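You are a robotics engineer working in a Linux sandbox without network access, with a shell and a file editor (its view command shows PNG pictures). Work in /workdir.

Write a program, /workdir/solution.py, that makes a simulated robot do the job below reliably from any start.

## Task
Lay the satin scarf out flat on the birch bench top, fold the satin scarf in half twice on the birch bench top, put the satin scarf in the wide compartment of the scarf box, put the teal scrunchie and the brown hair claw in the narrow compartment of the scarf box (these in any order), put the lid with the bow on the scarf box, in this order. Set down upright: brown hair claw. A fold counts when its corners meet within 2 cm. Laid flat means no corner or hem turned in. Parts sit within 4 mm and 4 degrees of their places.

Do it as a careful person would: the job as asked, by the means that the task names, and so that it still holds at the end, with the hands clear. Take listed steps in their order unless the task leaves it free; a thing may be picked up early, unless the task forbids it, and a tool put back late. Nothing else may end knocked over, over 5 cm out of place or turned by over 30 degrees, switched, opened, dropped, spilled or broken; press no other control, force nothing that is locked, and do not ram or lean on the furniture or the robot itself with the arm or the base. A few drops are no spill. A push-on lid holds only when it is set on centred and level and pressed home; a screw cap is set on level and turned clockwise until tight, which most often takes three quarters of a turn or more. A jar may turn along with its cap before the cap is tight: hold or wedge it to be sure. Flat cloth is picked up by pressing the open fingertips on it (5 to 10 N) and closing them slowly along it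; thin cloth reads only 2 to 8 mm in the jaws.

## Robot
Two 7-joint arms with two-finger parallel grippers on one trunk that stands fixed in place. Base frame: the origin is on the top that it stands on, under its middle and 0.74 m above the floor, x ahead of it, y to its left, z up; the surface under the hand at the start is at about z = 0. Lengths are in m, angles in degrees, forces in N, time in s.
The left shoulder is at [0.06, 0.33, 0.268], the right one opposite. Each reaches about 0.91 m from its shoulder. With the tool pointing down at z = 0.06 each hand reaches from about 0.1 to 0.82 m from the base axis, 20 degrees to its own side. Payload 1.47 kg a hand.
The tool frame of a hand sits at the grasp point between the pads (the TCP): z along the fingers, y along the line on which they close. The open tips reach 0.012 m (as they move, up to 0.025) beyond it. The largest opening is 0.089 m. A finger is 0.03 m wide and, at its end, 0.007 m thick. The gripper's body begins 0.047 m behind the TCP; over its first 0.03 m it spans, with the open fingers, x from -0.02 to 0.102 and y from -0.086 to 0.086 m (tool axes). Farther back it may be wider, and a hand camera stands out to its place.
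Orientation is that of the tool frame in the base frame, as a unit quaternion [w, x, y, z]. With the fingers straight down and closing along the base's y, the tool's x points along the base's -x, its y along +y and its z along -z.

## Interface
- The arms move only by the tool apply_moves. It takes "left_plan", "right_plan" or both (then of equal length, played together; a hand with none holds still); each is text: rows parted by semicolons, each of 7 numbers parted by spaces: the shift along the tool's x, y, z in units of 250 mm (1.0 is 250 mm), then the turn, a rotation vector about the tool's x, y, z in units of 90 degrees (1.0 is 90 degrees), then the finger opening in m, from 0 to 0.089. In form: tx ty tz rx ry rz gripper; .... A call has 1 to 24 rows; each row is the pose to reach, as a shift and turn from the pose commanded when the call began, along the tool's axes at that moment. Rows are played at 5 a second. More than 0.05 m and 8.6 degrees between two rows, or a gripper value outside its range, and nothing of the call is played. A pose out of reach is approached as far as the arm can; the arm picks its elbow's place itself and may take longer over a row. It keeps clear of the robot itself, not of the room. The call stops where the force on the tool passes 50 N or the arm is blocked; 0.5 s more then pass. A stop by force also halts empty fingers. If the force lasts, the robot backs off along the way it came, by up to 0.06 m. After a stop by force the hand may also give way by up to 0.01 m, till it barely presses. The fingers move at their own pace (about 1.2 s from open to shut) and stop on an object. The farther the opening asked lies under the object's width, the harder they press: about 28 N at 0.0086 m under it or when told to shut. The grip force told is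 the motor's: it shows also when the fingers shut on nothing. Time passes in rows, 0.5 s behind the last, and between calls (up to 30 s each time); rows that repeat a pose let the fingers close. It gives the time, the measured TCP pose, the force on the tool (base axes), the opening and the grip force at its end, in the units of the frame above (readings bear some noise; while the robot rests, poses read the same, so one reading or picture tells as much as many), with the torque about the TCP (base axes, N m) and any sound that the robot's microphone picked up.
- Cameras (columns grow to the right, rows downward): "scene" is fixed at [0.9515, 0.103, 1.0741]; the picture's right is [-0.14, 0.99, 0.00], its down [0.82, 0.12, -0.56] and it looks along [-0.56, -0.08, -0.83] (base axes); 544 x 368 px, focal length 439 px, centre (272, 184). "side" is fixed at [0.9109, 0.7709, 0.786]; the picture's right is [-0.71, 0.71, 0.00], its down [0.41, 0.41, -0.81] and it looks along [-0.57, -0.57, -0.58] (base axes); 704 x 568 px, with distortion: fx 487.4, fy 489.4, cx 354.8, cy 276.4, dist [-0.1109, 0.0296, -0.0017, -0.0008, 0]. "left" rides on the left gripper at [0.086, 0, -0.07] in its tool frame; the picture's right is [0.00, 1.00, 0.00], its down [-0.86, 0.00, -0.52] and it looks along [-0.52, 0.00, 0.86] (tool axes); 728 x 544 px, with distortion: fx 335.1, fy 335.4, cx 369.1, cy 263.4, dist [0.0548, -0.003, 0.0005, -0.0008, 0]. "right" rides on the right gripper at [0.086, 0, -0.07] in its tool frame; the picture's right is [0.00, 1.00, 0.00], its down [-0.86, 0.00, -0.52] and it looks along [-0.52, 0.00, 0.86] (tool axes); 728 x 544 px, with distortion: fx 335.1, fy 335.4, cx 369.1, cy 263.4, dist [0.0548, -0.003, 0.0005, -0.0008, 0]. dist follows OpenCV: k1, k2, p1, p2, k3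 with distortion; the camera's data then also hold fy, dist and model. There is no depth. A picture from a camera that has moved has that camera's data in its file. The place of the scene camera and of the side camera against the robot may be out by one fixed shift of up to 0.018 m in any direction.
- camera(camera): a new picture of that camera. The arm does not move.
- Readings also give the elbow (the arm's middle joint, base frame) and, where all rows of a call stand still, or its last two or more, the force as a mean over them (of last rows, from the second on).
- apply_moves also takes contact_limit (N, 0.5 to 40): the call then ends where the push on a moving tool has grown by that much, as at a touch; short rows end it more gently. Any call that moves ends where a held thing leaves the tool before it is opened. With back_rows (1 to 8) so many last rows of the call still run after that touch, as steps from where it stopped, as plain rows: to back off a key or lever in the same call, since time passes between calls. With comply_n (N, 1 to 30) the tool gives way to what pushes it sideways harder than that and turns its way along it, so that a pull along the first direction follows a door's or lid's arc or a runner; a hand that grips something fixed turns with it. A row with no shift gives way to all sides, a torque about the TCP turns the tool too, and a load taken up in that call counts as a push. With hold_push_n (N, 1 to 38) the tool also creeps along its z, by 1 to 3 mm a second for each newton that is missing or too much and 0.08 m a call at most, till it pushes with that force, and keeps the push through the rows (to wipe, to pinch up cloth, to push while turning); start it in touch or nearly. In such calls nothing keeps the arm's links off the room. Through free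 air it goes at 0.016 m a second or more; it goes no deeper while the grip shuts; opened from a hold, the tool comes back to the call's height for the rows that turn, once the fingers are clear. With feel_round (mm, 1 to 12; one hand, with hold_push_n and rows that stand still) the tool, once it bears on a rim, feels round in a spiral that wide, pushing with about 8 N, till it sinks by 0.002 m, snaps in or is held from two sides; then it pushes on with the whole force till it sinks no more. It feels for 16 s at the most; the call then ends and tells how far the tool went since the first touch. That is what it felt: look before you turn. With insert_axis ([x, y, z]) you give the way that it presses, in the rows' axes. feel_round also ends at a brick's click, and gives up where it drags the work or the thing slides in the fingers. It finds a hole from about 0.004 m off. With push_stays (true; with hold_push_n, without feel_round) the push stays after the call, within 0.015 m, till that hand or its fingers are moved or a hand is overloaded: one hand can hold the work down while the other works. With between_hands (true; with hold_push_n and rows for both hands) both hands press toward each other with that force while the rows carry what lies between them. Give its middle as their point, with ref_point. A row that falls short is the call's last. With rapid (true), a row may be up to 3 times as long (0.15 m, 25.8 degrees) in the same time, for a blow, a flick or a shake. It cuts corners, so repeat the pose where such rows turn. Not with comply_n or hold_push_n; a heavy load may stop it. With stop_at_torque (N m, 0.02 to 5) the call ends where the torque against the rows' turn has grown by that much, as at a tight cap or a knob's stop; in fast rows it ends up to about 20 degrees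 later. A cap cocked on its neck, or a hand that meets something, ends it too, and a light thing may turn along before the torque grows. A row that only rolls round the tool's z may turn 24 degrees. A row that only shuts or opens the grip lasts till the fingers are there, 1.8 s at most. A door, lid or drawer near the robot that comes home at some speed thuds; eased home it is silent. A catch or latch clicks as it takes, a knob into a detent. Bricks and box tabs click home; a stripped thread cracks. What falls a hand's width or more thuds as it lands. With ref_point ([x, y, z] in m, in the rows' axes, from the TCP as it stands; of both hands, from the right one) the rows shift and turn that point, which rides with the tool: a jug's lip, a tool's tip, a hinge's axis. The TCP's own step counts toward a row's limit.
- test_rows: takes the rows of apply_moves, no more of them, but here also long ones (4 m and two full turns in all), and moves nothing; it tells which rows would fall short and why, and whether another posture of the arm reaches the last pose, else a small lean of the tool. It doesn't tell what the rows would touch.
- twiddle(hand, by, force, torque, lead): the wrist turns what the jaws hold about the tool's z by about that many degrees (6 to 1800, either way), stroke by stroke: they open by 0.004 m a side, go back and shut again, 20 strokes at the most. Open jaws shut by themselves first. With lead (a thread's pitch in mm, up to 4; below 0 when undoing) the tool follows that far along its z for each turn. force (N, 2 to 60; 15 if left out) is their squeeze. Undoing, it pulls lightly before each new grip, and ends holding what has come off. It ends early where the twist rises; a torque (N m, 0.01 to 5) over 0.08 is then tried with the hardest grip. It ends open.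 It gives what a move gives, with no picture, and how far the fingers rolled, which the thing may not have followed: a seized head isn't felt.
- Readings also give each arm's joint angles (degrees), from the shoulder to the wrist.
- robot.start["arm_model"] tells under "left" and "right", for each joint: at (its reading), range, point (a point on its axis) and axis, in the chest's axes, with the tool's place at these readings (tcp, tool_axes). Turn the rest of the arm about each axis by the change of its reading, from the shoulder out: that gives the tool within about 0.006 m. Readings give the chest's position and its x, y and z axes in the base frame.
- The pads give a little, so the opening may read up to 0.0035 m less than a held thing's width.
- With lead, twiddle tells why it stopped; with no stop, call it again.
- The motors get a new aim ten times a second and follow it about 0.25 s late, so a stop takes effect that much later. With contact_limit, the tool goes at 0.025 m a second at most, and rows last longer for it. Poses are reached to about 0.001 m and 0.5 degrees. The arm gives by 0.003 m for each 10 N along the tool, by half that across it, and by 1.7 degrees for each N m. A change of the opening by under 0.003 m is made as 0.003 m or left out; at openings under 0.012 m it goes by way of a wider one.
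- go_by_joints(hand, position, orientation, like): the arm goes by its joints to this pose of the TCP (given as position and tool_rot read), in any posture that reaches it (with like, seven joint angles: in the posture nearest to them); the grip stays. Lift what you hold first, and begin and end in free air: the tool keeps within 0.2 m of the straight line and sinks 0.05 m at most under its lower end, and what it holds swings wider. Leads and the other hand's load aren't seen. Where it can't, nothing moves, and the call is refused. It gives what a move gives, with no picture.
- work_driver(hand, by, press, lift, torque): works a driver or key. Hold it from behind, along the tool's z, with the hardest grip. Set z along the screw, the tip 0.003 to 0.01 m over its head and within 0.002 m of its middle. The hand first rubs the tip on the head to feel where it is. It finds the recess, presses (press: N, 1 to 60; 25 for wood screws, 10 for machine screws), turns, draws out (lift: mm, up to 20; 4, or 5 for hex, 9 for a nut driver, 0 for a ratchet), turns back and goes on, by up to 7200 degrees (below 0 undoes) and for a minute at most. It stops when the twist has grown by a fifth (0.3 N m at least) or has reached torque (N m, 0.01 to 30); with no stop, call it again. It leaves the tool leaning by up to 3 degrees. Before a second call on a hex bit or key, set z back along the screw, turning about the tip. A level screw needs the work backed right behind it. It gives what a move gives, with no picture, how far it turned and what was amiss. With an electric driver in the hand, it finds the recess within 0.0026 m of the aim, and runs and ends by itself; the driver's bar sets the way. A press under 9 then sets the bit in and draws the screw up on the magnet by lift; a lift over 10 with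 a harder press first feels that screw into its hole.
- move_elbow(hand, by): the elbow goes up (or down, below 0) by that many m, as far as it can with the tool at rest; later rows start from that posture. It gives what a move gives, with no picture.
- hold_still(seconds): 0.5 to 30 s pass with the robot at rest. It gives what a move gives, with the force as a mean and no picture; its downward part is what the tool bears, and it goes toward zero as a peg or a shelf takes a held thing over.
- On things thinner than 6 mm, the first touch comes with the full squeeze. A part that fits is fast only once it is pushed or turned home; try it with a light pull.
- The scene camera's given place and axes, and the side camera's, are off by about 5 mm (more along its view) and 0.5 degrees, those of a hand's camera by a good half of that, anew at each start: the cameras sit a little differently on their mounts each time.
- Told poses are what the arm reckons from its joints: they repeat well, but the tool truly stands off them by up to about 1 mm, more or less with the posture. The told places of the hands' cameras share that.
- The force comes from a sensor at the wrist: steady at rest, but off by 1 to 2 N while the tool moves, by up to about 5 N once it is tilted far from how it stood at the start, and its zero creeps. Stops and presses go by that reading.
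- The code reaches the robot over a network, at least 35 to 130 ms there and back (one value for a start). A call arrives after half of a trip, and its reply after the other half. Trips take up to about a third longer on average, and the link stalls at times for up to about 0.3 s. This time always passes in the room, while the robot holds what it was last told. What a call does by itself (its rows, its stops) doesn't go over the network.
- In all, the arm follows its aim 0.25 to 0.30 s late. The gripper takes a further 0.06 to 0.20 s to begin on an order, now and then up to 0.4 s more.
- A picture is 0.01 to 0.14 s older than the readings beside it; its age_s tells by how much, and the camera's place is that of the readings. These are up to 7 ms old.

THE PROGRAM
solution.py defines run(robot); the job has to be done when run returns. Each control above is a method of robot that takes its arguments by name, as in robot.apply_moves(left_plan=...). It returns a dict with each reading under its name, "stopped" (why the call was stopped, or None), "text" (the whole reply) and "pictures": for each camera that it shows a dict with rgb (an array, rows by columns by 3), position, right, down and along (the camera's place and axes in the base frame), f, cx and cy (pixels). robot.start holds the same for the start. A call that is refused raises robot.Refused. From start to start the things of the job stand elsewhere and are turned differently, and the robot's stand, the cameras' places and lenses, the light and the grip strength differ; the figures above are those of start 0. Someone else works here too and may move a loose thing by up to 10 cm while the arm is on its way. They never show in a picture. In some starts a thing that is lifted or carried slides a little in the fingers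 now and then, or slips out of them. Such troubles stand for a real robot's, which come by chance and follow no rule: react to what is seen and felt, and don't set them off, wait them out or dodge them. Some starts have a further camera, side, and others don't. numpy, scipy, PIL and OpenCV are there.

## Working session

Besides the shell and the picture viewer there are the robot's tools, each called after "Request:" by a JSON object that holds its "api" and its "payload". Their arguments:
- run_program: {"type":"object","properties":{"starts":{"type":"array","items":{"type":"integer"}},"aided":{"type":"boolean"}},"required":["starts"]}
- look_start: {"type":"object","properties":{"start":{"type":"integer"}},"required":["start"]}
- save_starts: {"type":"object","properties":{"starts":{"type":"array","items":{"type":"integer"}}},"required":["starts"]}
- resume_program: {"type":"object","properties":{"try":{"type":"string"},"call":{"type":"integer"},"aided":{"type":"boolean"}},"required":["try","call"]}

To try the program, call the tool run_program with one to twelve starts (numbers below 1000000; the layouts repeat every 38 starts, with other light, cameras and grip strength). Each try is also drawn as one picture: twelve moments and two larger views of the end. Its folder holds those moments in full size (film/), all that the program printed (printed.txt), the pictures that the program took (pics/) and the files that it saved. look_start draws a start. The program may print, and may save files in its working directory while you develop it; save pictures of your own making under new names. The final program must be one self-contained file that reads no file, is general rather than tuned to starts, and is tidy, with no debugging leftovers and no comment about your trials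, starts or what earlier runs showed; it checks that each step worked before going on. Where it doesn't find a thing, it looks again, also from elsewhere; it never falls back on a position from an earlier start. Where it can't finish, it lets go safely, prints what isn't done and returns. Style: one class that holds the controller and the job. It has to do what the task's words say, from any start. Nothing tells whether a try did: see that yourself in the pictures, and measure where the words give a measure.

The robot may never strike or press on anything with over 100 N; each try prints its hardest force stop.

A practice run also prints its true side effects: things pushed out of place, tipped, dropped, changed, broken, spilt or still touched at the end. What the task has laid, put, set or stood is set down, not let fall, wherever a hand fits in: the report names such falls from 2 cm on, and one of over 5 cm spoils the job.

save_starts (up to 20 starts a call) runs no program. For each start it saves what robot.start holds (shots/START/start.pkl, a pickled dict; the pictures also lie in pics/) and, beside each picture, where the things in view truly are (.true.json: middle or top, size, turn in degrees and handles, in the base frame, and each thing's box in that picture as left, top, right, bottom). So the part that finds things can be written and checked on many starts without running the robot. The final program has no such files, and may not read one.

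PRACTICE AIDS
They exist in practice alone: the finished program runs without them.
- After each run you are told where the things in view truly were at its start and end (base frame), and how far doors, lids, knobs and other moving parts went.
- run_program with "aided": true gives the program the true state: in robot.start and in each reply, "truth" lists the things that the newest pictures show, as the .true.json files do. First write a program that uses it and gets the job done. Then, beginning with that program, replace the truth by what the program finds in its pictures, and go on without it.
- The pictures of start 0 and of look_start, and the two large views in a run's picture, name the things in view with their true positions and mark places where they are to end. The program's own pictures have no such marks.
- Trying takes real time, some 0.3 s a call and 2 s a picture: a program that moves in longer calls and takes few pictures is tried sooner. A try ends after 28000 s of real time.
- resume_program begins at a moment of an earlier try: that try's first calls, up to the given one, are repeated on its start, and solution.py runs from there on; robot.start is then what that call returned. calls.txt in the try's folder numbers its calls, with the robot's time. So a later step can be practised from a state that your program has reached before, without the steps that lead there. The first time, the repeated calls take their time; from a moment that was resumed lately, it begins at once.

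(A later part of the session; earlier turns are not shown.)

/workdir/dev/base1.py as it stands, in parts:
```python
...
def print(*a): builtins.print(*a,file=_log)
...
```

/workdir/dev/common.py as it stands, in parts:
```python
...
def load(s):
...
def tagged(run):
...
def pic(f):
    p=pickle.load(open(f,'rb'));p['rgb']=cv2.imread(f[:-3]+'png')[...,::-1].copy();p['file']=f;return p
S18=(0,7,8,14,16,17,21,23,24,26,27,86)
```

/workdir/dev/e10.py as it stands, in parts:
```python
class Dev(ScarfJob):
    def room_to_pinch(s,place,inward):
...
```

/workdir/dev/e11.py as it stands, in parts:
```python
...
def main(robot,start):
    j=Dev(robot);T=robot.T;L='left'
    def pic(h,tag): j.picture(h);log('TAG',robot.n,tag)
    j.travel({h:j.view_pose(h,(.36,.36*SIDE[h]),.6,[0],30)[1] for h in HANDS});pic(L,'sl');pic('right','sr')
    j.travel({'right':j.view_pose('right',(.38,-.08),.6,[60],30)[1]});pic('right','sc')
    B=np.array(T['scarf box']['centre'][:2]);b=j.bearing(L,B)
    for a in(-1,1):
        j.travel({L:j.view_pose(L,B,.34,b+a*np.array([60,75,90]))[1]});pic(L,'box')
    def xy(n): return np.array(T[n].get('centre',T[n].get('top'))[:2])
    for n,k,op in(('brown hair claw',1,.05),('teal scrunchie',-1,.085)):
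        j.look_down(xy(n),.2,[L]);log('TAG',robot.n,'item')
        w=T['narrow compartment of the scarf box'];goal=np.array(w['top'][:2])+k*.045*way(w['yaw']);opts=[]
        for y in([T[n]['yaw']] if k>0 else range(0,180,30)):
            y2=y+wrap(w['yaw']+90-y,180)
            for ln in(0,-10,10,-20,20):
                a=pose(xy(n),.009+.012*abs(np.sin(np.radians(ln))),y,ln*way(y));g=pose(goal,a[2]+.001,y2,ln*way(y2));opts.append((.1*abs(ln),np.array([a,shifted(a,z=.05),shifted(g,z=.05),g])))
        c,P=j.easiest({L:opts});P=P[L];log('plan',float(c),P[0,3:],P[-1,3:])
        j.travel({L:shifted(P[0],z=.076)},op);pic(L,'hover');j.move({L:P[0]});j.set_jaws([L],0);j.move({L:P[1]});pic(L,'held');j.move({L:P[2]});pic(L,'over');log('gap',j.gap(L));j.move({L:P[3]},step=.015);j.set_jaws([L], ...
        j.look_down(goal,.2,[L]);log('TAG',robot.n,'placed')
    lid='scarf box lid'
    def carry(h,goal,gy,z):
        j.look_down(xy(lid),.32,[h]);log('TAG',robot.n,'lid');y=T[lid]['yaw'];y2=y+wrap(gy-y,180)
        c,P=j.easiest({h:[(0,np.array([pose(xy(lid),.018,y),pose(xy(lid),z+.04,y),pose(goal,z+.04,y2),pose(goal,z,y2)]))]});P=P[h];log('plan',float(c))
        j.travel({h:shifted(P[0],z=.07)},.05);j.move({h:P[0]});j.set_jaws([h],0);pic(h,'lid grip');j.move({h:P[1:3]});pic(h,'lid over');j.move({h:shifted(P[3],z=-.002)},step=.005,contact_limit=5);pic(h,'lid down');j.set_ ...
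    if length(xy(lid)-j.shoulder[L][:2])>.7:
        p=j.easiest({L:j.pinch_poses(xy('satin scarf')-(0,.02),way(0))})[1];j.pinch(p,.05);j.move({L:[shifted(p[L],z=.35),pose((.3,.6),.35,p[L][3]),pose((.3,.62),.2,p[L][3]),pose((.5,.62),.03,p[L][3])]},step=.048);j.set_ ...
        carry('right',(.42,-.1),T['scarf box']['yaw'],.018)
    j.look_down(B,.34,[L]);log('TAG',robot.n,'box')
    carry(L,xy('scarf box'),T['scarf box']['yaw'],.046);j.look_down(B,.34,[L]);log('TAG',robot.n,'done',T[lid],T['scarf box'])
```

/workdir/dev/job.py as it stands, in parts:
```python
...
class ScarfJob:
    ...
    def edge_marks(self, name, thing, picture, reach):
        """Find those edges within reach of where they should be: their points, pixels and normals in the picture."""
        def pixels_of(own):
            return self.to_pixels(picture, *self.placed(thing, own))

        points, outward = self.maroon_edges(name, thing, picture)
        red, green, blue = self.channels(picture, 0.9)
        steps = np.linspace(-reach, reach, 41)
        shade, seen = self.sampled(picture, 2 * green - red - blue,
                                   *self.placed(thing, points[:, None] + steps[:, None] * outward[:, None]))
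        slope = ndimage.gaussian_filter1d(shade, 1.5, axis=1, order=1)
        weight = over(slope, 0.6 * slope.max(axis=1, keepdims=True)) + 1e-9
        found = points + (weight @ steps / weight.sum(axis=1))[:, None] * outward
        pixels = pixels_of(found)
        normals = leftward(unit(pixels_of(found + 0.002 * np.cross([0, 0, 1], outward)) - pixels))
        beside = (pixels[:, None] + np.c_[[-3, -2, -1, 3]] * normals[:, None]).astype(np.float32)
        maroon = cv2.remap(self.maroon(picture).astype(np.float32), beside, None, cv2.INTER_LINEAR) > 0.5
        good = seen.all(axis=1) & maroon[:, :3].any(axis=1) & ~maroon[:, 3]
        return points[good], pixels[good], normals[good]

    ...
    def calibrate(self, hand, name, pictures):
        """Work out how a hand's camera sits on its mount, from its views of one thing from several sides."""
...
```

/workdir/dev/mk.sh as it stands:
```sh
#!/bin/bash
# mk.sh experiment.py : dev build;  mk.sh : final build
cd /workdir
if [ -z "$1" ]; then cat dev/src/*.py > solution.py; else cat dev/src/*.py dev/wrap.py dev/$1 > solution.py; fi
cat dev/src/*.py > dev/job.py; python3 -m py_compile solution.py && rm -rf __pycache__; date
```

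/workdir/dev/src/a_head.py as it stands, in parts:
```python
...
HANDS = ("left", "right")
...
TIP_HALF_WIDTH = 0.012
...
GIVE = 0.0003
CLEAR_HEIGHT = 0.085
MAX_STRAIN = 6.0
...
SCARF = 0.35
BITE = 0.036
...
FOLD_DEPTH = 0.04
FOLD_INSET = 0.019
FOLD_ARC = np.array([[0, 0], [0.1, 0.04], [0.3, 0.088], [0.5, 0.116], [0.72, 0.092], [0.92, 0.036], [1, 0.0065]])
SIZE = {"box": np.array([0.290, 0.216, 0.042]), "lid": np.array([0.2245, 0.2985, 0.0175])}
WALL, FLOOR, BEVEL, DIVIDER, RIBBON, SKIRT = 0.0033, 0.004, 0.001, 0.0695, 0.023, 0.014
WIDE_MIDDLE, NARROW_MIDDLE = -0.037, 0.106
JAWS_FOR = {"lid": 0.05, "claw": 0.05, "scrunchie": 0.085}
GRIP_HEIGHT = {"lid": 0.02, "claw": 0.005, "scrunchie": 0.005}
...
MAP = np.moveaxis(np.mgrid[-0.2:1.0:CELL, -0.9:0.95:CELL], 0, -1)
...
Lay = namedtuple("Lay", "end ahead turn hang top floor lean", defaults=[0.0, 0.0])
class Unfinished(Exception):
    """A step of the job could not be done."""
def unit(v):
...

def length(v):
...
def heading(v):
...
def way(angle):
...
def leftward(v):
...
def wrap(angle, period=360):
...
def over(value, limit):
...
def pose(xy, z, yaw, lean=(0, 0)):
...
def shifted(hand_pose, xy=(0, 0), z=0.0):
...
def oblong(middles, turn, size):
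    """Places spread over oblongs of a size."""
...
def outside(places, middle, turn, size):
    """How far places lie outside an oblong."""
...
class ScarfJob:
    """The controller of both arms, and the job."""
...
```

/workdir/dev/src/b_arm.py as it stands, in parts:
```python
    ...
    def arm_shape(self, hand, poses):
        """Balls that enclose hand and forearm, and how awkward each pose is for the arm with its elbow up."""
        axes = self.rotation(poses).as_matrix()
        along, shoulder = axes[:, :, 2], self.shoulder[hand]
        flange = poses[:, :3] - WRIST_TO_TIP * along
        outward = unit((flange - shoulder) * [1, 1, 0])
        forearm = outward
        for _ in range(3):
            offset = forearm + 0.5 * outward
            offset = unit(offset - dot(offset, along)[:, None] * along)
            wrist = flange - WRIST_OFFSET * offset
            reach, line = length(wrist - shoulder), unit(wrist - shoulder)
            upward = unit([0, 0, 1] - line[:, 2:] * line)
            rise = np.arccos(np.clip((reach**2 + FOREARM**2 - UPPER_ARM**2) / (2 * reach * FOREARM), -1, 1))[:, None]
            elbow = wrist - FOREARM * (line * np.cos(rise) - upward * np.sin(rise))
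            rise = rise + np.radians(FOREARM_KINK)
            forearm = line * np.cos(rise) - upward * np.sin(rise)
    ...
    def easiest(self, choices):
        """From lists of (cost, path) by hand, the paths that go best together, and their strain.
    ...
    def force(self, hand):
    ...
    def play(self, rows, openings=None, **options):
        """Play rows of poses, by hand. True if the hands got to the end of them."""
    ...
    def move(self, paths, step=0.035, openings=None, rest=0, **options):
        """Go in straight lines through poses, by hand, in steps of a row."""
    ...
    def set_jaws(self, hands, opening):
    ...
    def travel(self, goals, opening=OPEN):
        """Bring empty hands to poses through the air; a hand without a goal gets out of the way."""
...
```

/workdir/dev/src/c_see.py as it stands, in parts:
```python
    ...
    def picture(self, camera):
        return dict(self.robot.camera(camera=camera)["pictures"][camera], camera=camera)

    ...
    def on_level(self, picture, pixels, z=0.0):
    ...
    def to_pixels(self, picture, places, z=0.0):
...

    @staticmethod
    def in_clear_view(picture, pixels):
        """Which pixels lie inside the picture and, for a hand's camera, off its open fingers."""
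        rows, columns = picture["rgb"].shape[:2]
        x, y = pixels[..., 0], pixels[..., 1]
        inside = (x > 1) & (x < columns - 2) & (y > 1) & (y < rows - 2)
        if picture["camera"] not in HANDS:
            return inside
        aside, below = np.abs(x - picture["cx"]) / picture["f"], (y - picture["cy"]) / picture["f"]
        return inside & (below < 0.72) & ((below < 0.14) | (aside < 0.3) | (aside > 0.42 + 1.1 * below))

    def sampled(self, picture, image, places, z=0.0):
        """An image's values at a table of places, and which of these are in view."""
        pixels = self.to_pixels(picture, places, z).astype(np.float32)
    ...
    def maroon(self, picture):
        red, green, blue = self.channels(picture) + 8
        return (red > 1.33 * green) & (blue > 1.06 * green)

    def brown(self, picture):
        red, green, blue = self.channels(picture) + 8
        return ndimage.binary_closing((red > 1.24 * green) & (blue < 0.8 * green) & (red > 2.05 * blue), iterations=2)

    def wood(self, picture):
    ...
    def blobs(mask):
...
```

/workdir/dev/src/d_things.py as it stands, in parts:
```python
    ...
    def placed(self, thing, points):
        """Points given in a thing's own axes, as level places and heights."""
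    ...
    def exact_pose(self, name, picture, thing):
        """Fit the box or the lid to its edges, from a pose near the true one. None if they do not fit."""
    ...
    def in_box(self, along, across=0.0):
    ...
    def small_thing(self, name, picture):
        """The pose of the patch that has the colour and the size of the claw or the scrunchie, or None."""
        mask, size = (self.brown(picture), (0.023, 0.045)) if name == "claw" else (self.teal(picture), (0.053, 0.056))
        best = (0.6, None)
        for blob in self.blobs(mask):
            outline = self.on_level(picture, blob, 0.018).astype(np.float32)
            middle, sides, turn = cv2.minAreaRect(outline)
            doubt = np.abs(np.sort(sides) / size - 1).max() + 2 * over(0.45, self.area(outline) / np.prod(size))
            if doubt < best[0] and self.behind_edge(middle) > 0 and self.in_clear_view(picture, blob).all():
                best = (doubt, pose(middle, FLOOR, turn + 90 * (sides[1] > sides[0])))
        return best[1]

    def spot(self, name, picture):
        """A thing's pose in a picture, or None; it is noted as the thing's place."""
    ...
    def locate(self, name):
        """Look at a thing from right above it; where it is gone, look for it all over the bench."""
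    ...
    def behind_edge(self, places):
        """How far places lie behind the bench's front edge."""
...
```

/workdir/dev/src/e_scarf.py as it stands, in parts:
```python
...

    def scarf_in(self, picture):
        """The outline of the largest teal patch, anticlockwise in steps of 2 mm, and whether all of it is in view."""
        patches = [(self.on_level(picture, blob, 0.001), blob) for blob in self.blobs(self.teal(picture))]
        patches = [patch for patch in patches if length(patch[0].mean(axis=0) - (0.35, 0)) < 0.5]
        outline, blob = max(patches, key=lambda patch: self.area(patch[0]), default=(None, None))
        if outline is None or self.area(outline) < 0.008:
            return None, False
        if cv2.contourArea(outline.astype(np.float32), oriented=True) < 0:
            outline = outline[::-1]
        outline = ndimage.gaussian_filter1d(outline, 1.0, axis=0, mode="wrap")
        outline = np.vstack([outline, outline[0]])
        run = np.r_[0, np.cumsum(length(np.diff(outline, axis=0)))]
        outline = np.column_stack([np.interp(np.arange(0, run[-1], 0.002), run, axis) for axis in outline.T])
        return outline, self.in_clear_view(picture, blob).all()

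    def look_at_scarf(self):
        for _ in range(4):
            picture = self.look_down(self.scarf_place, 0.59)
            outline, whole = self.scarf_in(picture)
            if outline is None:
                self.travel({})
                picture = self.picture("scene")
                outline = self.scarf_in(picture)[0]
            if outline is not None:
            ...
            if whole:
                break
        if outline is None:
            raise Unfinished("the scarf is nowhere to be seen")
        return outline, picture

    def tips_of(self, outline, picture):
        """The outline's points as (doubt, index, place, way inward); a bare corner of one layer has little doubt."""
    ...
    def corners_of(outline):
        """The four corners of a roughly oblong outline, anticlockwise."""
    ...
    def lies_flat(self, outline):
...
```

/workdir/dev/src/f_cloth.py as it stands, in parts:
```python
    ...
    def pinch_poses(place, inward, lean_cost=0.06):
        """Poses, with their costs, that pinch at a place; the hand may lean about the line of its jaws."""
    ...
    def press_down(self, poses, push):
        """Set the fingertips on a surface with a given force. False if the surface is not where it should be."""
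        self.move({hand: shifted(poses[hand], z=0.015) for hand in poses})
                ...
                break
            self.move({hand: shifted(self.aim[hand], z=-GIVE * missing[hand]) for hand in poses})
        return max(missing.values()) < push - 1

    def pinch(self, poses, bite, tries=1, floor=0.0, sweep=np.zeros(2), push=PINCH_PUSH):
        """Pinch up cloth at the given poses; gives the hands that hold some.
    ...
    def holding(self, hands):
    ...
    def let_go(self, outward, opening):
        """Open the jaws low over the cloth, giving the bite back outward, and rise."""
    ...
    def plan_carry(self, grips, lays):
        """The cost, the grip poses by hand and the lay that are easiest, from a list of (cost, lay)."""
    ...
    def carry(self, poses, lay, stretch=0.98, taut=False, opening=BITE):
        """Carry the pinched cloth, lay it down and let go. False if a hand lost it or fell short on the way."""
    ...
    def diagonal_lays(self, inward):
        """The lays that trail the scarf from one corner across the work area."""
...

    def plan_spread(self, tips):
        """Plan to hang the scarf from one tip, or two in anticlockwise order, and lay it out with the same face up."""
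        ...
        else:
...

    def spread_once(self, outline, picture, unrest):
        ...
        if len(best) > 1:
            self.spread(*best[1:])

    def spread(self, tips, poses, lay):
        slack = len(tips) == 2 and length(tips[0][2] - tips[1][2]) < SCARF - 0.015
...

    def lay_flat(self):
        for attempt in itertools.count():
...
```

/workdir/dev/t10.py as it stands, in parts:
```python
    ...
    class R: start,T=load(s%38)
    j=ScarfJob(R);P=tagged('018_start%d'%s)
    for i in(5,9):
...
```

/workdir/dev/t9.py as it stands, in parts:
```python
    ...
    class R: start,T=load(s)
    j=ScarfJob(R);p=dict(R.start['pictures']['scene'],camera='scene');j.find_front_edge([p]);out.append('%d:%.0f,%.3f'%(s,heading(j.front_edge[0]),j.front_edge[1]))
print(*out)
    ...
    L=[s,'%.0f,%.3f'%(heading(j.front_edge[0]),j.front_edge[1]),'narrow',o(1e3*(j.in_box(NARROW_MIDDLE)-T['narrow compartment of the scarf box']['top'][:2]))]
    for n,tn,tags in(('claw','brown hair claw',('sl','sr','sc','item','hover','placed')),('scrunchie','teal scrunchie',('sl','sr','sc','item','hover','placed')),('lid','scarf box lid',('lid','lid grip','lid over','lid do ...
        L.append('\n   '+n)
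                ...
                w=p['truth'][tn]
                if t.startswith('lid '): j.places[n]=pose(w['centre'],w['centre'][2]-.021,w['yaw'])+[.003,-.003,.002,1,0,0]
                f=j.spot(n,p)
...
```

View /workdir/dev/m.png

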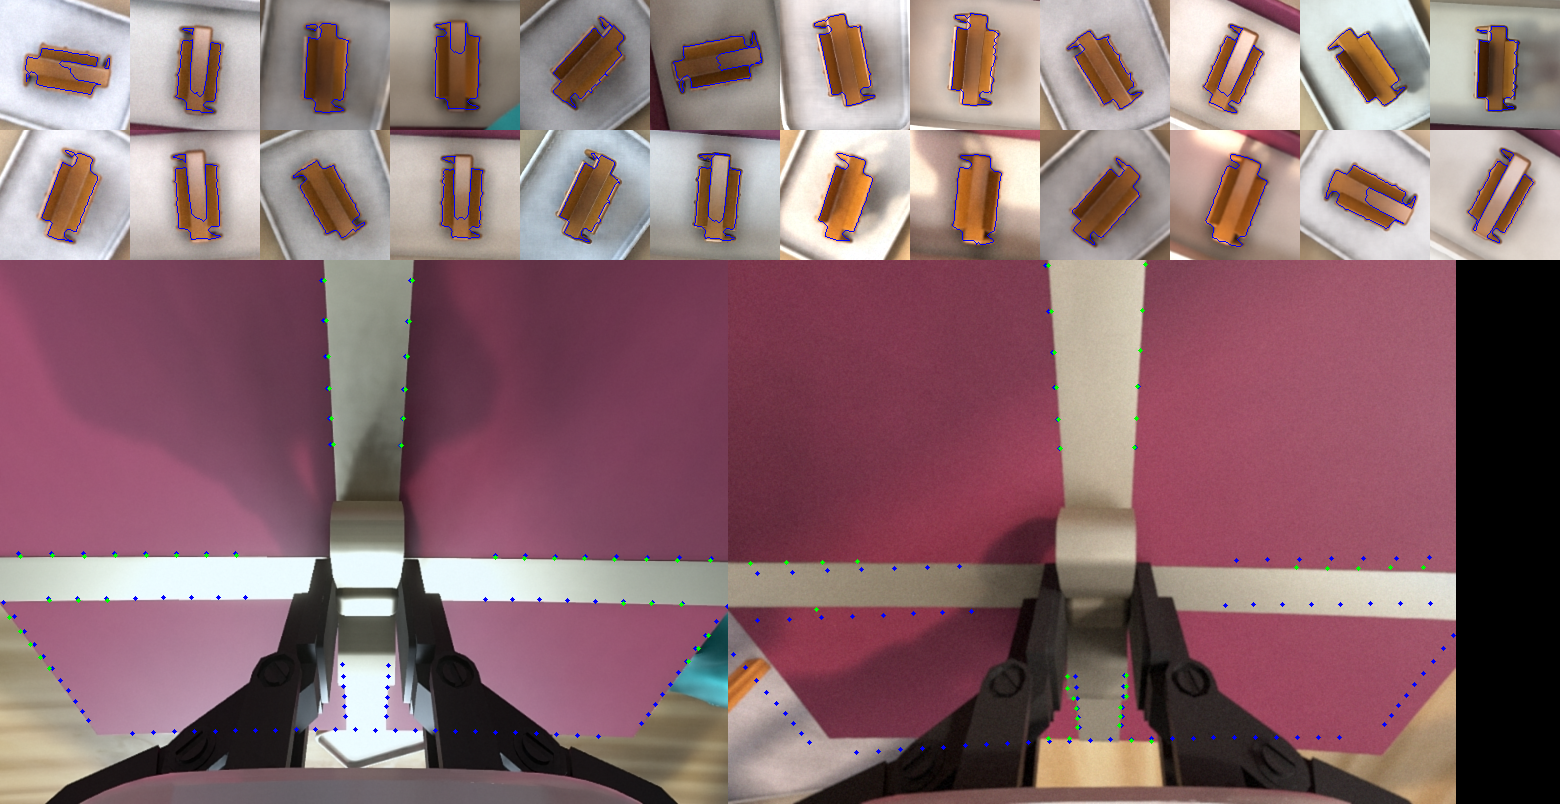

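```bash
cd /workdir/dev; cat > ed.py <<'E'
def sub(p,a,b):
    s=open('/workdir/dev/src/'+p).read();assert s.count(a)==1,(p,a,s.count(a));open('/workdir/dev/src/'+p,'w').write(s.replace(a,b))
def put(p,name,text):
    "replace a method"
    import re
    s=open('/workdir/dev/src/'+p).read();m=re.search(r'(    @staticmethod\n)?    def %s\(.*?(?=\n    def |\n    @|\n    # ----|\n\ndef |\Z)'%name,s,re.S)
    open('/workdir/dev/src/'+p,'w').write(s[:m.start()]+(text.strip('\n')+'\n'+('\n' if m.end()==len(s) else '')+s[m.end():] if text else s[m.end()+1:]))
E
python3 - <<'E'
from ed import *
sub('c_see.py','''[camera], camera=camera)''','''[camera], camera=camera,
                    gap=self.state.get(camera + "_finger_gap"))''')
put('c_see.py','in_clear_view','''
    @staticmethod
    def in_clear_view(picture, pixels):
        """Which pixels lie inside the picture and, for a hand's camera, off its fingers."""
        rows, columns = picture["rgb"].shape[:2]
        x, y, gap = pixels[..., 0], pixels[..., 1], picture["gap"]
        inside = (x > 1) & (x < columns - 2) & (y > 1) & (y < rows - 2)
        if gap is None:
            return inside
        aside, below = np.abs(x - picture["cx"]) / picture["f"], (y - picture["cy"]) / picture["f"]
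        fingers = (below > 0.08 + 0.68 * gap) & (aside > 3.4 * gap) & (aside < 4.8 * gap + 1.1 * below)
        return inside & (below < 0.72) & ~fingers
''')
sub('c_see.py','(red > 1.33 * green) & (blue > 1.06 * green)','(red > 1.2 * green) & (blue > 1.05 * green)')
sub('c_see.py','''        return ndimage.binary_closing((red > 1.24 * green) & (blue < 0.8 * green) & (red > 2.05 * blue), iterations=2)
''','''        mask = ndimage.binary_opening((red > 1.24 * green) & (blue < 0.8 * green) & (red > 2 * blue))
        glint = 2 * int(0.005 * picture["f"] / picture["position"][2]) + 3
        return cv2.morphologyEx(np.uint8(mask), cv2.MORPH_CLOSE, cv2.getStructuringElement(cv2.MORPH_ELLIPSE, (glint, glint)))
''')
sub('d_things.py','''        mask, size = (self.brown(picture), (0.023, 0.045)) if name == "claw" else (self.teal(picture), (0.053, 0.056))
        best = (0.6, None)''','''        mask, size = (self.brown(picture), (0.029, 0.045)) if name == "claw" else (self.teal(picture), (0.053, 0.056))
        best = (0.55, None)''')
sub('d_things.py','over(0.45, self.area','over(0.4, self.area')
sub('e_scarf.py','''        patches = [(self.on_level(picture, blob, 0.001), blob) for blob in self.blobs(self.teal(picture))]
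''','''        mask = np.uint8(self.teal(picture))
        if "scrunchie" in self.places:
            ring = self.places["scrunchie"][:2] + 0.034 * way(np.arange(0, 360, 20))
            pixels = np.vstack([self.to_pixels(picture, ring, z) for z in (0.005, 0.022)])
            cv2.fillConvexPoly(mask, cv2.convexHull(np.int32(np.clip(pixels, -999, 9999))), 0)
        patches = [(self.on_level(picture, blob, z), blob) for blob in self.blobs(mask)]
''')
sub('e_scarf.py','def scarf_in(self, picture):','def scarf_in(self, picture, z=0.001):')
sub('e_scarf.py','''if length(patch[0].mean(axis=0) - (0.35, 0)) < 0.5]''','''if self.behind_edge(patch[0].mean(axis=0)) > 0]''')
sub('e_scarf.py','''        return outline, picture

''','''        self.spot("box", picture)
        return outline, picture

''')
sub('f_cloth.py','''            self.move({hand: shifted(self.aim[hand], z=-GIVE * missing[hand]) for hand in poses})
''','''            spare = {hand: self.aim[hand][2] - poses[hand][2] + GIVE * push + 0.0015 for hand in poses}
            self.move({hand: shifted(self.aim[hand], z=-min(GIVE * missing[hand], spare[hand])) for hand in poses})
''')
sub('f_cloth.py','''        for _ in range(4):
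            missing''','''        for _ in range(3):
            missing''')
sub('f_cloth.py','''        return max(missing.values()) < push - 1
''','')
sub('f_cloth.py',''' with a given force. False if the surface is not where it should be.''',''' with a given force.''')
sub('f_cloth.py','''    def plan_spread(self, tips):''','''    def room_to_pinch(self, place, inward):
        return self.room(place + np.c_[[0.015, 0.06]] * inward).min() > 0.013

    def plan_spread(self, tips):''')
sub('f_cloth.py','''            self.spread(*best[1:])
''','''            self.spread(*best[1:])
        return len(best) > 1
''')
put('f_cloth.py','lay_flat','''
    def shake_out(self, outline):
        """Hang the scarf from a light pinch of its top layer, so that folds fall open, and trail it over the work area."""
        middle, plans = outline.mean(axis=0), []
        for place in self.chance.choice(outline, 24):
            grip = (middle + 0.55 * (place - middle), unit(middle - place))
            if abs(self.room(grip[0][None])[0]) > 0.035 and self.behind_edge(grip[0]) > 0.04:
                plans += [self.plan_carry({hand: grip}, self.diagonal_lays(grip[1])) for hand in HANDS]
        strain, poses, lay = min(plans, key=lambda plan: plan[0] + self.chance.random(), default=(np.inf, None, None))
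        if strain > 2 * MAX_STRAIN:
            raise Unfinished("the scarf is out of reach")
        if self.pinch(poses, BITE, 2, push=5):
            self.carry(poses, lay)

    def lay_flat(self):
        widest, fruitless = 0, 0
        for attempt in itertools.count():
            outline, picture = self.look_at_scarf()
            if self.lies_flat(outline) and self.plan_fold(self.corners_of(outline), 1)[0] < 2 * MAX_STRAIN:
                return outline
            if attempt == 12:
                raise Unfinished("the scarf does not lie flat")
            area = self.area(outline)
            fruitless = fruitless + 1 if area < min(1.05 * widest, 0.65 * SCARF**2) else 0
            widest = max(widest, area)
            if fruitless == 2 or not self.spread_once(outline, picture, min(0.4 * over(attempt, 2), 1.5)):
                self.shake_out(outline)
                widest = 0
''')
E
cat > src/g_fold.py <<'E'
    # ---- Folding. Both hands pinch one edge at its ends and bring it over to the opposite edge.

    def fold_paths(self, near, far, layers):
        """The strain and the paths, by hand, that bring two corners onto two others."""
        ahead, plans = unit(np.sum(far - near, axis=0)), []
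        depth = FOLD_DEPTH + 0.003 * (layers - 1)
        for hands, lean in itertools.product((HANDS, HANDS[::-1]), (22, 11)):
            choices = {}
            for hand, corner, goal, other in zip(hands, near, far, near[::-1]):
                span = goal - corner - (2 * depth + 0.003) * ahead
                arc = np.array([pose(share * span, z, 0, share**2 * lean * ahead) for share, z in FOLD_ARC])
                arc[-1, 2] += 0.004 * (layers - 1) + 0.0002 * (22 - lean)
                grips = self.pinch_poses(corner + depth * ahead + FOLD_INSET * unit(other - corner), ahead, 0.2)
                choices[hand] = [(cost + 0.1 * (22 - lean), grip + arc) for cost, grip in grips]
            plans.append(self.easiest(choices))
        return min(plans, key=lambda plan: plan[0])

    def plan_fold(self, corners, layers):
        """The cost of the best fold with what follows it, its paths, and the corners that move and that stay."""
        plans = []
        for ring in (np.roll(corners, -edge, axis=0) for edge in range(4)):
            near, far = ring[:2], ring[:1:-1]
            crease = (near + far) / 2
            if length(far - near).min() > 0.75 * SCARF:
                cost, paths = self.fold_paths(near, far, layers)
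                cost += 2 * over(cost, MAX_STRAIN) + 400 * over(0.012, self.room(ring).min())
                if layers == 1:
                    cost += self.plan_fold(np.vstack([crease, ring[2:]]), 2)[0]
                else:
                    cost += self.plan_boxing(crease.mean(axis=0), unit(np.sum(far - near, axis=0)))[0] / 2
                plans.append((cost, paths, near, far))
        return min(plans, key=lambda plan: plan[0])

    def corner_offset(self, picture, corner, outward, sideways):
        """How far a corner of the cloth lies from where it was thought to be, by the two hems that meet in it."""
        steps, offset = np.arange(-0.022, 0.03, 0.0005), np.zeros(2)
        for out, along, inset in ((outward, sideways, FOLD_INSET), (sideways, outward, 0.022)):
            places = corner - np.linspace(inset - 0.007, inset + 0.007, 7)[:, None, None] * along + steps[:, None] * out
            teal = self.sampled(picture, self.teal(picture), places, 0.002)[0] > 0.5
            hems = [steps[line].max() for line in teal if line[:5].any() and not line[-1]]
            offset += out * np.median(hems or 0)
        return offset

    def fold_over(self, corners, layers):
        """One go at a fold. The hems are measured anew before the pinch and again before the edge is set down."""
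        def offsets(targets, outward):
            return np.array([self.corner_offset(self.picture(hand), target, outward, unit(target - other))
                             for hand, target, other in zip(paths, targets, targets[::-1])])

        _, paths, near, far = self.plan_fold(corners, layers)
        ahead = unit(np.sum(far - near, axis=0))
        self.travel({hand: shifted(path[0], z=CLEAR_HEIGHT) for hand, path in paths.items()}, BITE)
        at_start = offsets(near, -ahead)
        if length(at_start).max() > 0.02:
            return
        paths = {hand: shifted(path, offset) for (hand, path), offset in zip(paths.items(), at_start)}
        held = self.pinch({hand: path[0] for hand, path in paths.items()}, BITE + 0.003 * (layers - 1), sweep=ahead,
                          push=5 + 3 * layers)
        going = (len(held) == 2 and self.move({hand: path[1] for hand, path in paths.items()}, step=0.02)
                 and self.move({hand: path[2:-1] for hand, path in paths.items()}, step=0.025))
        if not going or len(self.holding(HANDS)) < 2:
            done = length(paths["left"][:, :3] - self.aim["left"][:3]).argmin()
            self.move({hand: shifted(path[done::-1], -0.003 * ahead, 0.007) for hand, path in paths.items()}, step=0.025)
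            self.let_go({hand: -ahead for hand in paths}, BITE)
            return
        at_end = offsets(far, ahead)
        lengthwise = (at_end - at_start) @ ahead + 0.8 * np.clip(at_end @ ahead - 0.002, 0, 0.012) + 0.003 * layers - 0.005
        sideways = np.mean(at_end - at_start, axis=0) @ leftward(ahead) * leftward(ahead)
        self.move({hand: shifted(path[-1], along * ahead + sideways) for (hand, path), along in zip(paths.items(), lengthwise)},
                  step=0.015)
        self.pay_out(ahead)

    def pay_out(self, ahead):
        """Open the jaws a little and draw them on, so that the gathered hem runs out flat."""
        rows = {hand: [shifted(self.aim[hand], step * ahead, 0.002) for step in np.linspace(0.004, 0.05, 7)] for hand in HANDS}
        if not self.play(rows, {hand: 0.012 for hand in HANDS}):
            self.set_jaws(HANDS, 0.02)
        self.move({hand: shifted(self.aim[hand], z=0.05) for hand in HANDS})

    def is_folded(self, outline, times):
        """Whether the outline is the oblong of a scarf folded so many times."""
        if times == 0:
            return self.lies_flat(outline)
        corners = self.corners_of(outline)
        sides = np.sort(length(corners - np.roll(corners, 1, axis=0)))
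        excess = sides - SCARF / np.array([2, 2, times, times])
        return 0.95 < self.area(outline) * 2**times / SCARF**2 < 1 + 0.035 * times and -0.016 < excess.min() < excess.max() < 0.013

    def fold(self, outline, layers):
        """Fold the scarf in half; gives its new outline, or None if it has to be laid out again."""
        for _ in range(3):
            self.fold_over(self.corners_of(outline), layers)
            outline = self.look_at_scarf()[0]
            if not self.is_folded(outline, layers - 1):
                break
        return outline if self.is_folded(outline, layers) else None

    # ---- The folded scarf goes into the box, hanging from the middle of its last crease.

    def plan_boxing(self, crease, inward):
        lays = []
        for ahead in way(self.places["box"][3] + np.arange(0, 360, 90)):
            turn = wrap(heading(-ahead) - heading(inward))
            lays.append((0.003 * abs(turn), Lay(self.in_box(WIDE_MIDDLE) + 0.07 * ahead, ahead, turn, 0.16, 0.23, 0.007)))
        return self.plan_carry({"left": (crease + 0.016 * inward, inward)}, lays)

E
cat > src/h_job.py <<'E'
    # ---- Carrying the claw, the scrunchie and the lid

    def plan_bring(self, name, goal, height, hands=HANDS):
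        """The strain, hand and path that grip a thing, carry it with its foot at a height and set it down at a pose."""
        thing, choices = self.places[name], []
        start = pose(*self.placed(thing, [0, 0, GRIP_HEIGHT[name]]), thing[3], thing[4:])
        for start[3] in range(0, 180, 30) if name == "scrunchie" else [thing[3]]:
            path = np.zeros((7, 6))
            path[1:, :2] = np.linspace(start[:2], goal[:2], 5)[[0, 1, 2, 3, 4, 4]]
            path[2:5, 0] = np.maximum(path[2:5, 0], 0.34)
            path[1:, 2] = GRIP_HEIGHT[name] + np.r_[[height] * 5, goal[2]]
            path[1:, 3] = start[3] + wrap(goal[3] - start[3], 180) * np.array([0, 0, 0.5, 1, 1, 1])
            path[0], path[1, 4:] = start, start[4:]
            for lean in (0, 10, -10, 20, -20):
                leaning = np.c_[np.zeros((7, 4)), lean * way(path[:, 3])]
                choices.append((0.1 * abs(lean), shifted(path + leaning, z=TIP_HALF_WIDTH * np.sin(np.radians(abs(lean))))))
        strain, paths = min((self.easiest({hand: choices}) for hand in hands), key=lambda plan: plan[0])
        return strain, *next(iter(paths.items()))

    def bring(self, name, goal, height):
        """Take a located thing and carry it till it is over a pose. Gives the hand and its pose for setting it down."""
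        seen = self.places[name]
        strain, hand, path = self.plan_bring(name, goal, height)
        if strain > 3 * MAX_STRAIN:
            raise Unfinished(f"the {name} is out of reach")
        self.travel({hand: shifted(path[0], z=0.07)}, JAWS_FOR[name])
        now = self.spot(name, self.picture(hand))
        if now is None or length(now[:2] - seen[:2]) > 0.01:
            raise Unfinished(f"the {name} has moved")
        self.move({hand: shifted(path[0], z=0.032)})
        if not self.move({hand: path[0]}, step=0.005, contact_limit=8) and self.aim[hand][2] > path[0, 2] + 0.006:
            raise Unfinished(f"the fingers do not get down beside the {name}")
        self.set_jaws([hand], 0.0)
        carried = self.grips(hand, name) and self.move({hand: path[1:-1]})
        if not (carried and self.grips(hand, name)):
            if self.grips(hand, name):
                self.move({hand: path[1]})
                self.set_down(hand, name, path[0])
            raise Unfinished(f"the {name} did not come along")
        return hand, path[-1]

    def grips(self, hand, name):
        return 0.0009 < self.gap(hand) < 0.03 if name == "scrunchie" else 0.01 < self.gap(hand) < 0.035

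    def set_down(self, hand, name, end):
        self.move({hand: shifted(end, z=min(0.015, self.aim[hand][2] - end[2]))})
        self.move({hand: shifted(end, z=-0.001)}, step=0.004, contact_limit=4)
        self.set_jaws([hand], JAWS_FOR[name] - 0.01)
        self.move({hand: shifted(self.aim[hand], z=0.05)})

    def put_in_narrow(self, name, side):
        """Put the claw or the scrunchie in one half of the narrow compartment, unless it is there."""
        def there():
            return outside(self.locate(name)[:2], self.in_box(NARROW_MIDDLE), self.places["box"][3], (0.04, 0.18)) < 0

        self.locate("box")
        if not there():
            goal = pose(self.in_box(NARROW_MIDDLE, 0.046 * side), FLOOR + 0.001, self.places["box"][3])
            hand, end = self.bring(name, goal, SIZE["box"][2] + 0.012)
            self.set_down(hand, name, end)
            if not there():
                raise Unfinished(f"the {name} is not in the narrow compartment")

    # ---- The lid

    def choose_work_area(self):
        """The square of free bench, the lid aside, that suits both arms best."""
        middles = np.mgrid[0.3:0.48:0.01, -0.26:0.16:0.01].reshape(2, -1).T
        best = (np.inf,)
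        for turn in range(-45, 45, 15):
            room = self.room(oblong(middles, turn, (SCARF, SCARF)), ["box"]).min(axis=1)
            cost = (4000 * over(0.055, room) ** 2 + 0.02 * abs(turn)
                    + 300 * (middles[:, 0] - 0.41) ** 2 + 100 * (middles[:, 1] + 0.03) ** 2)
            if cost.min() < best[0]:
                best = (cost.min(), middles[cost.argmin()], turn)
        _, self.work_place, self.work_turn = best

    def move_lid(self, suits, height):
        """Set the lid down at the nearest free place that suits."""
        middles, choices = MAP[::4, ::4].reshape(-1, 2), []
        for turn in range(0, 180, 45):
            feet = oblong(middles, turn, SIZE["lid"][:2])
            room = self.room(feet, ["box"]).min(axis=1)
            cost = length(middles - self.places["lid"][:2]) + 5 * over(0.04, room)
            choices += [(cost[i], pose(middles[i], 0, turn)) for i in np.flatnonzero((room > 0.012) & suits(feet))]
        for _, goal in sorted(choices, key=lambda choice: choice[0])[:400]:
            if self.plan_bring("lid", goal, height)[0] < MAX_STRAIN:
                hand, end = self.bring("lid", goal, height)
                self.set_down(hand, "lid", end)
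                self.places["lid"] = goal
                return
        raise Unfinished("there is no free place for the lid")

    def make_room(self):
        def clear(feet, margin=0.06):
            return outside(feet, self.work_place, self.work_turn, (SCARF, SCARF)).min(axis=-1) > margin

        def lid_clear():
            lid = self.locate("lid")
            return clear(oblong(lid[:2], lid[3], SIZE["lid"][:2]), 0.04) and lid[2] < 0.006

        self.choose_work_area()
        if not lid_clear():
            self.move_lid(clear, 0.08)
            if not lid_clear():
                raise Unfinished("the lid is in the way")

    def seat_lid(self, hand, end):
        """Hook one corner of the lid over the box and draw it in, which squares the box with it; then lower the rest."""
        box = self.places["box"]
        meant = pose(box[:2], SIZE["box"][2] - SKIRT + self.aim[hand][2] - end[2], box[3] + 90)
        held = self.exact_pose("lid", self.picture(hand), meant)
        if held is not None:
            end = end + meant - held
        axes = way(box[3] + np.array([0, 90]))
        axes *= np.where(axes @ self.front_edge[0] < 0, -1, 1)[:, None]
        corner, tilt = axes.sum(axis=0), np.degrees(0.013 / SIZE["box"][:2]) @ axes
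        self.move({hand: end + pose(0.003 * corner, SKIRT + 0.02, 0, tilt)})
        steps = ((0.003, SKIRT + 0.003, 1), (-0.005, SKIRT + 0.003, 1), (-0.0035, SKIRT + 0.003, 1), (-0.0035, 0.004, 0))
        self.move({hand: [end + pose(out * corner, z, 0, share * tilt) for out, z, share in steps]}, step=0.003, contact_limit=7)
        self.set_down(hand, "lid", shifted(end, -0.0035 * corner, -0.002))
        self.places["lid"] = pose(box[:2], SIZE["box"][2] - SKIRT, box[3] + 90)

    def lid_is_on(self):
        lid, box = self.locate("lid"), self.places["box"]
        return length(lid[:2] - box[:2]) < 0.025 and abs(lid[2] + SKIRT - SIZE["box"][2]) < 0.004 and length(lid[4:]) < 1.2

    def put_lid_on(self):
        def lid_off_box():
            lid, box = self.places["lid"], self.places["box"]
            return outside(oblong(lid[:2], lid[3], SIZE["lid"][:2]), box[:2], box[3], SIZE["box"][:2]).min() > 0

        def seat():
            return pose(self.places["box"][:2], SIZE["box"][2] - SKIRT, self.places["box"][3] + 90)

        if self.lid_is_on():
            return
        height = SIZE["box"][2] + 0.02
        if not lid_off_box() or self.plan_bring("lid", seat(), height)[0] > MAX_STRAIN / 2:
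            self.move_lid(lambda feet: length(feet.mean(axis=1) - self.work_place) < 0.05, height)
        self.locate("box")
        self.locate("lid")
        self.seat_lid(*self.bring("lid", seat(), height))
        if not self.lid_is_on():
            raise Unfinished("the lid does not sit on the box")

    # ---- The job

    def release(self):
        """Set down whatever is held right where it is, open the hands and draw them back."""
        for hand in HANDS:
            if self.opening[hand] == 0 and self.gap(hand) > 0.0009:
                self.move({hand: shifted(self.aim[hand], z=0.01 - self.aim[hand][2])}, step=0.005, contact_limit=4)
        self.set_jaws(HANDS, 0.05)
        self.travel({})

    def attempt(self, step, *arguments):
        """Do a step; gives what went wrong, or None."""
        try:
            step(*arguments)
        except (Unfinished, self.robot.Refused) as trouble:
            return str(trouble)
        return None

    def steps(self):
        return [("find the things", 2, self.survey),
                ("make room on the bench", 5, self.make_room),
                ("lay out, fold and box the scarf", 5, self.box_scarf),
                ("put the hair claw in the box", 6, self.put_in_narrow, "claw", 1),
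                ("put the scrunchie in the box", 6, self.put_in_narrow, "scrunchie", -1),
                ("put the lid on", 7, self.put_lid_on)]

    def run(self):
        steps = self.steps()
        for number, (_, tries, *step) in enumerate(steps):
            for _ in range(tries):
                trouble = self.attempt(*step)
                if trouble is None:
                    break
                self.attempt(self.release)
            else:
                print(f"Not done ({trouble}):", "; ".join(later[0] for later in steps[number:]))
                return
        self.attempt(self.travel, {})
        print("Done: the folded scarf, the scrunchie and the hair claw are in the box, and the lid is on.")


def run(robot):
    ScarfJob(robot).run()
E
sed -i "s/p\['file'\]=f;return p/p['file']=f;p.setdefault('gap',.088);return p/" common.py
sed -i "s/camera='scene')/camera='scene',gap=None)/; s/if t.startswith('lid '): /if t.startswith('lid '): p['gap']=.024;/; s/('sl','sr','sc','item','hover','placed')),('scr/('sl','sc','item','hover','placed')),('scr/" t9.py; ./mk.sh e11.py; python3 t9.py | grep -v -e scrunchie -e 'lid$' | tail -n +2
```

```text
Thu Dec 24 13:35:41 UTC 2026
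0 0,0.653 narrow [0,-1] 
   claw - [-3,1,-1] [0,-1,1] [-2,0,2] [-1,-1,-1] - - - 
7 0,0.658 narrow [2,0] 
   claw [-1,1,-1] [-2,4,3] [0,0,1] [3,1,-1] [1,-1,-1] - - - 
8 0,0.663 narrow [1,0] 
   claw [-3,2,-1] [-4,1,8] [0,0,2] [0,0,1] [0,1,0] - - - 
14 -45,0.518 narrow [-1,-1] 
   claw [1,-1,-1] [4,2,-2] [1,0,1] [0,0,0] [0,0,2] - - [-3,2,-1] 
   lid [0,0,0,1,1,0] - [-1,0,0,1,2,0] - -
16 0,0.658 narrow [1,0] 
   claw - [-4,2,-2] [1,0,1] [2,0,0] [0,0,-1] - - [0,3,0] 
17 -45,0.508 narrow [1,0] 
   claw [4,-1,1] [-3,2,-3] [1,-1,0] [1,-1,-1] [1,-2,2] - - [5,-4,10] 
   lid [1,-1,0,1,1,0] - [0,0,0,1,3,0] [0,0,0,1,2,0] [1,-1,0,1,1,0]
21 -45,0.513 narrow [1,0] 
   claw [3,0,-1] - [2,0,1] [1,0,1] [1,-1,0] - - [4,1,0] 
   lid [1,-2,0,0,1,0] - - - [1,-1,0,0,1,0]
23 -45,0.413 narrow [-2,-1] 
   claw [0,0,0] - [0,-1,0] [0,-1,0] [0,-1,-1] - - [2,1,0] 
   lid [0,-1,-1,0,0,0] [0,1,-1,0,3,0] [0,0,0,0,2,0] [0,1,-1,0,3,0] [0,-1,-1,0,0,0]
24 -45,0.413 narrow [-1,0] 
   claw [1,2,0] - [1,0,1] [1,0,1] [-1,0,0] - - [3,2,-1] 
   lid [0,0,0,1,1,0] - - - [0,0,0,1,1,0]
26 -45,0.508 narrow [0,1] 
   claw [2,0,3] - [0,0,2] [-1,0,1] [0,0,0] - - [2,4,-1] 
   lid [-1,0,-1,1,2,0] [-1,2,-1,-1,5,0] - [1,1,0,-1,30,3] [0,2,0,-1,28,3]
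27 0,0.653 narrow [0,0] 
   claw [-1,0,4] [-6,3,2] [1,0,0] [1,1,0] [1,0,0] - - [1,2,0] 
86 0,0.658 narrow [0,0] 
   claw [-1,-2,1] [0,3,-6] [1,0,1] [1,1,0] [0,-1,-1] - - [1,2,-1] 
```

```bash
cd /workdir/dev; python3 - <<'E'
from ed import *
sub('d_things.py','''        slope = ndimage.gaussian_filter1d(shade, 1.5, axis=1, order=1)
''','''        slope = ndimage.gaussian_filter1d(shade, 1.5, axis=1, order=1) * ndimage.minimum_filter1d(seen, 9, axis=1)
''')
sub('d_things.py','good = seen.all(axis=1) & maroon','good = seen[:, 15:26].all(axis=1) & maroon')
sub('d_things.py','np.c_[[-3, -2, -1, 3]]','np.c_[[-4, -2, -1, 4]]')
sub('d_things.py','''< 1.2]
''','''< max(1.2, 0.0008 * picture["f"] / length(picture["position"] - thing[:3]))]
''')
E
./mk.sh e11.py; cat > t11.py <<'E'
from common import *
from job import *
rng=np.random.default_rng(0)
for s in(14,17,21,23,24,26):
    class R: start,T=load(s%38)
    j=ScarfJob(R);P=tagged('018_start%d'%s)
    for t,p in P[:5]:j.spot('box',p)
    j.calibrate('left','box',[P[i][1] for i in(0,3,4)])
    for t,p in P:
        if t.startswith('lid '):
            p['gap']=.024;w=p['truth']['scarf box lid'];q=pose(w['centre'],w['centre'][2]-.021,w['yaw']);M=j.edge_marks('lid',q,p,.005);L=[]
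            for k in range(4):
                f=j.exact_pose('lid',p,q+rng.normal(size=6)*[.003,.003,.002,1,2,2]*(k>0));L.append('-' if f is None else str(np.round((f-q)*[1e3,1e3,1e3,1,1,1],1).tolist()).replace(' ',''))
            print(s,t,len(M[0]),L[0],[l==L[0] or l[:9] for l in L[1:]])
E
python3 t11.py
```

```text
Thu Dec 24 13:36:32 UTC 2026
14 lid grip 59 [-1.7,1.1,-0.3,0.0,0.4,-0.6] [True, True, True]
14 lid over 69 [-0.8,-0.2,0.9,0.2,-0.2,-0.1] [True, True, True]
14 lid down 0 - [True, True, True]
17 lid grip 69 [0.9,0.6,0.5,-0.4,-0.2,-0.1] [True, True, True]
17 lid over 63 [-0.4,-0.2,1.0,-0.1,-0.3,0.1] [True, True, True]
17 lid down 64 [-0.1,-0.4,0.6,-0.1,0.0,-0.1] ['[-0.1,-0.', '[-0.1,-0.', True]
21 lid grip 54 - [True, True, True]
21 lid over 56 - [True, True, True]
21 lid down 55 - [True, True, True]
23 lid grip 69 [0.2,0.4,0.2,-0.8,-0.1,-0.2] [True, True, True]
23 lid over 70 [0.3,0.3,0.1,0.2,-0.1,-0.1] [True, True, True]
23 lid down 69 [0.4,0.7,0.1,-0.8,-0.1,-0.1] [True, True, True]
24 lid grip 60 [-2.3,1.0,-0.1,-0.3,0.3,-0.3] ['[-2.3,1.0', '[-2.3,1.0', True]
24 lid over 60 [-1.1,-0.7,-0.4,-0.1,0.3,-0.1] [True, True, True]
24 lid down 62 [-1.8,-0.8,0.1,-0.2,0.4,0.3] [True, True, True]
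26 lid grip 60 [-0.6,2.3,-0.7,-0.5,0.3,-0.4] [True, True, True]
26 lid over 63 [1.4,0.4,-0.1,-0.5,-0.2,-0.6] [True, True, True]
26 lid down 40 [0.7,1.1,-0.8,-0.3,1.6,-2.6] ['[0.7,1.1,', '[0.7,1.1,', '[0.7,1.1,']
```

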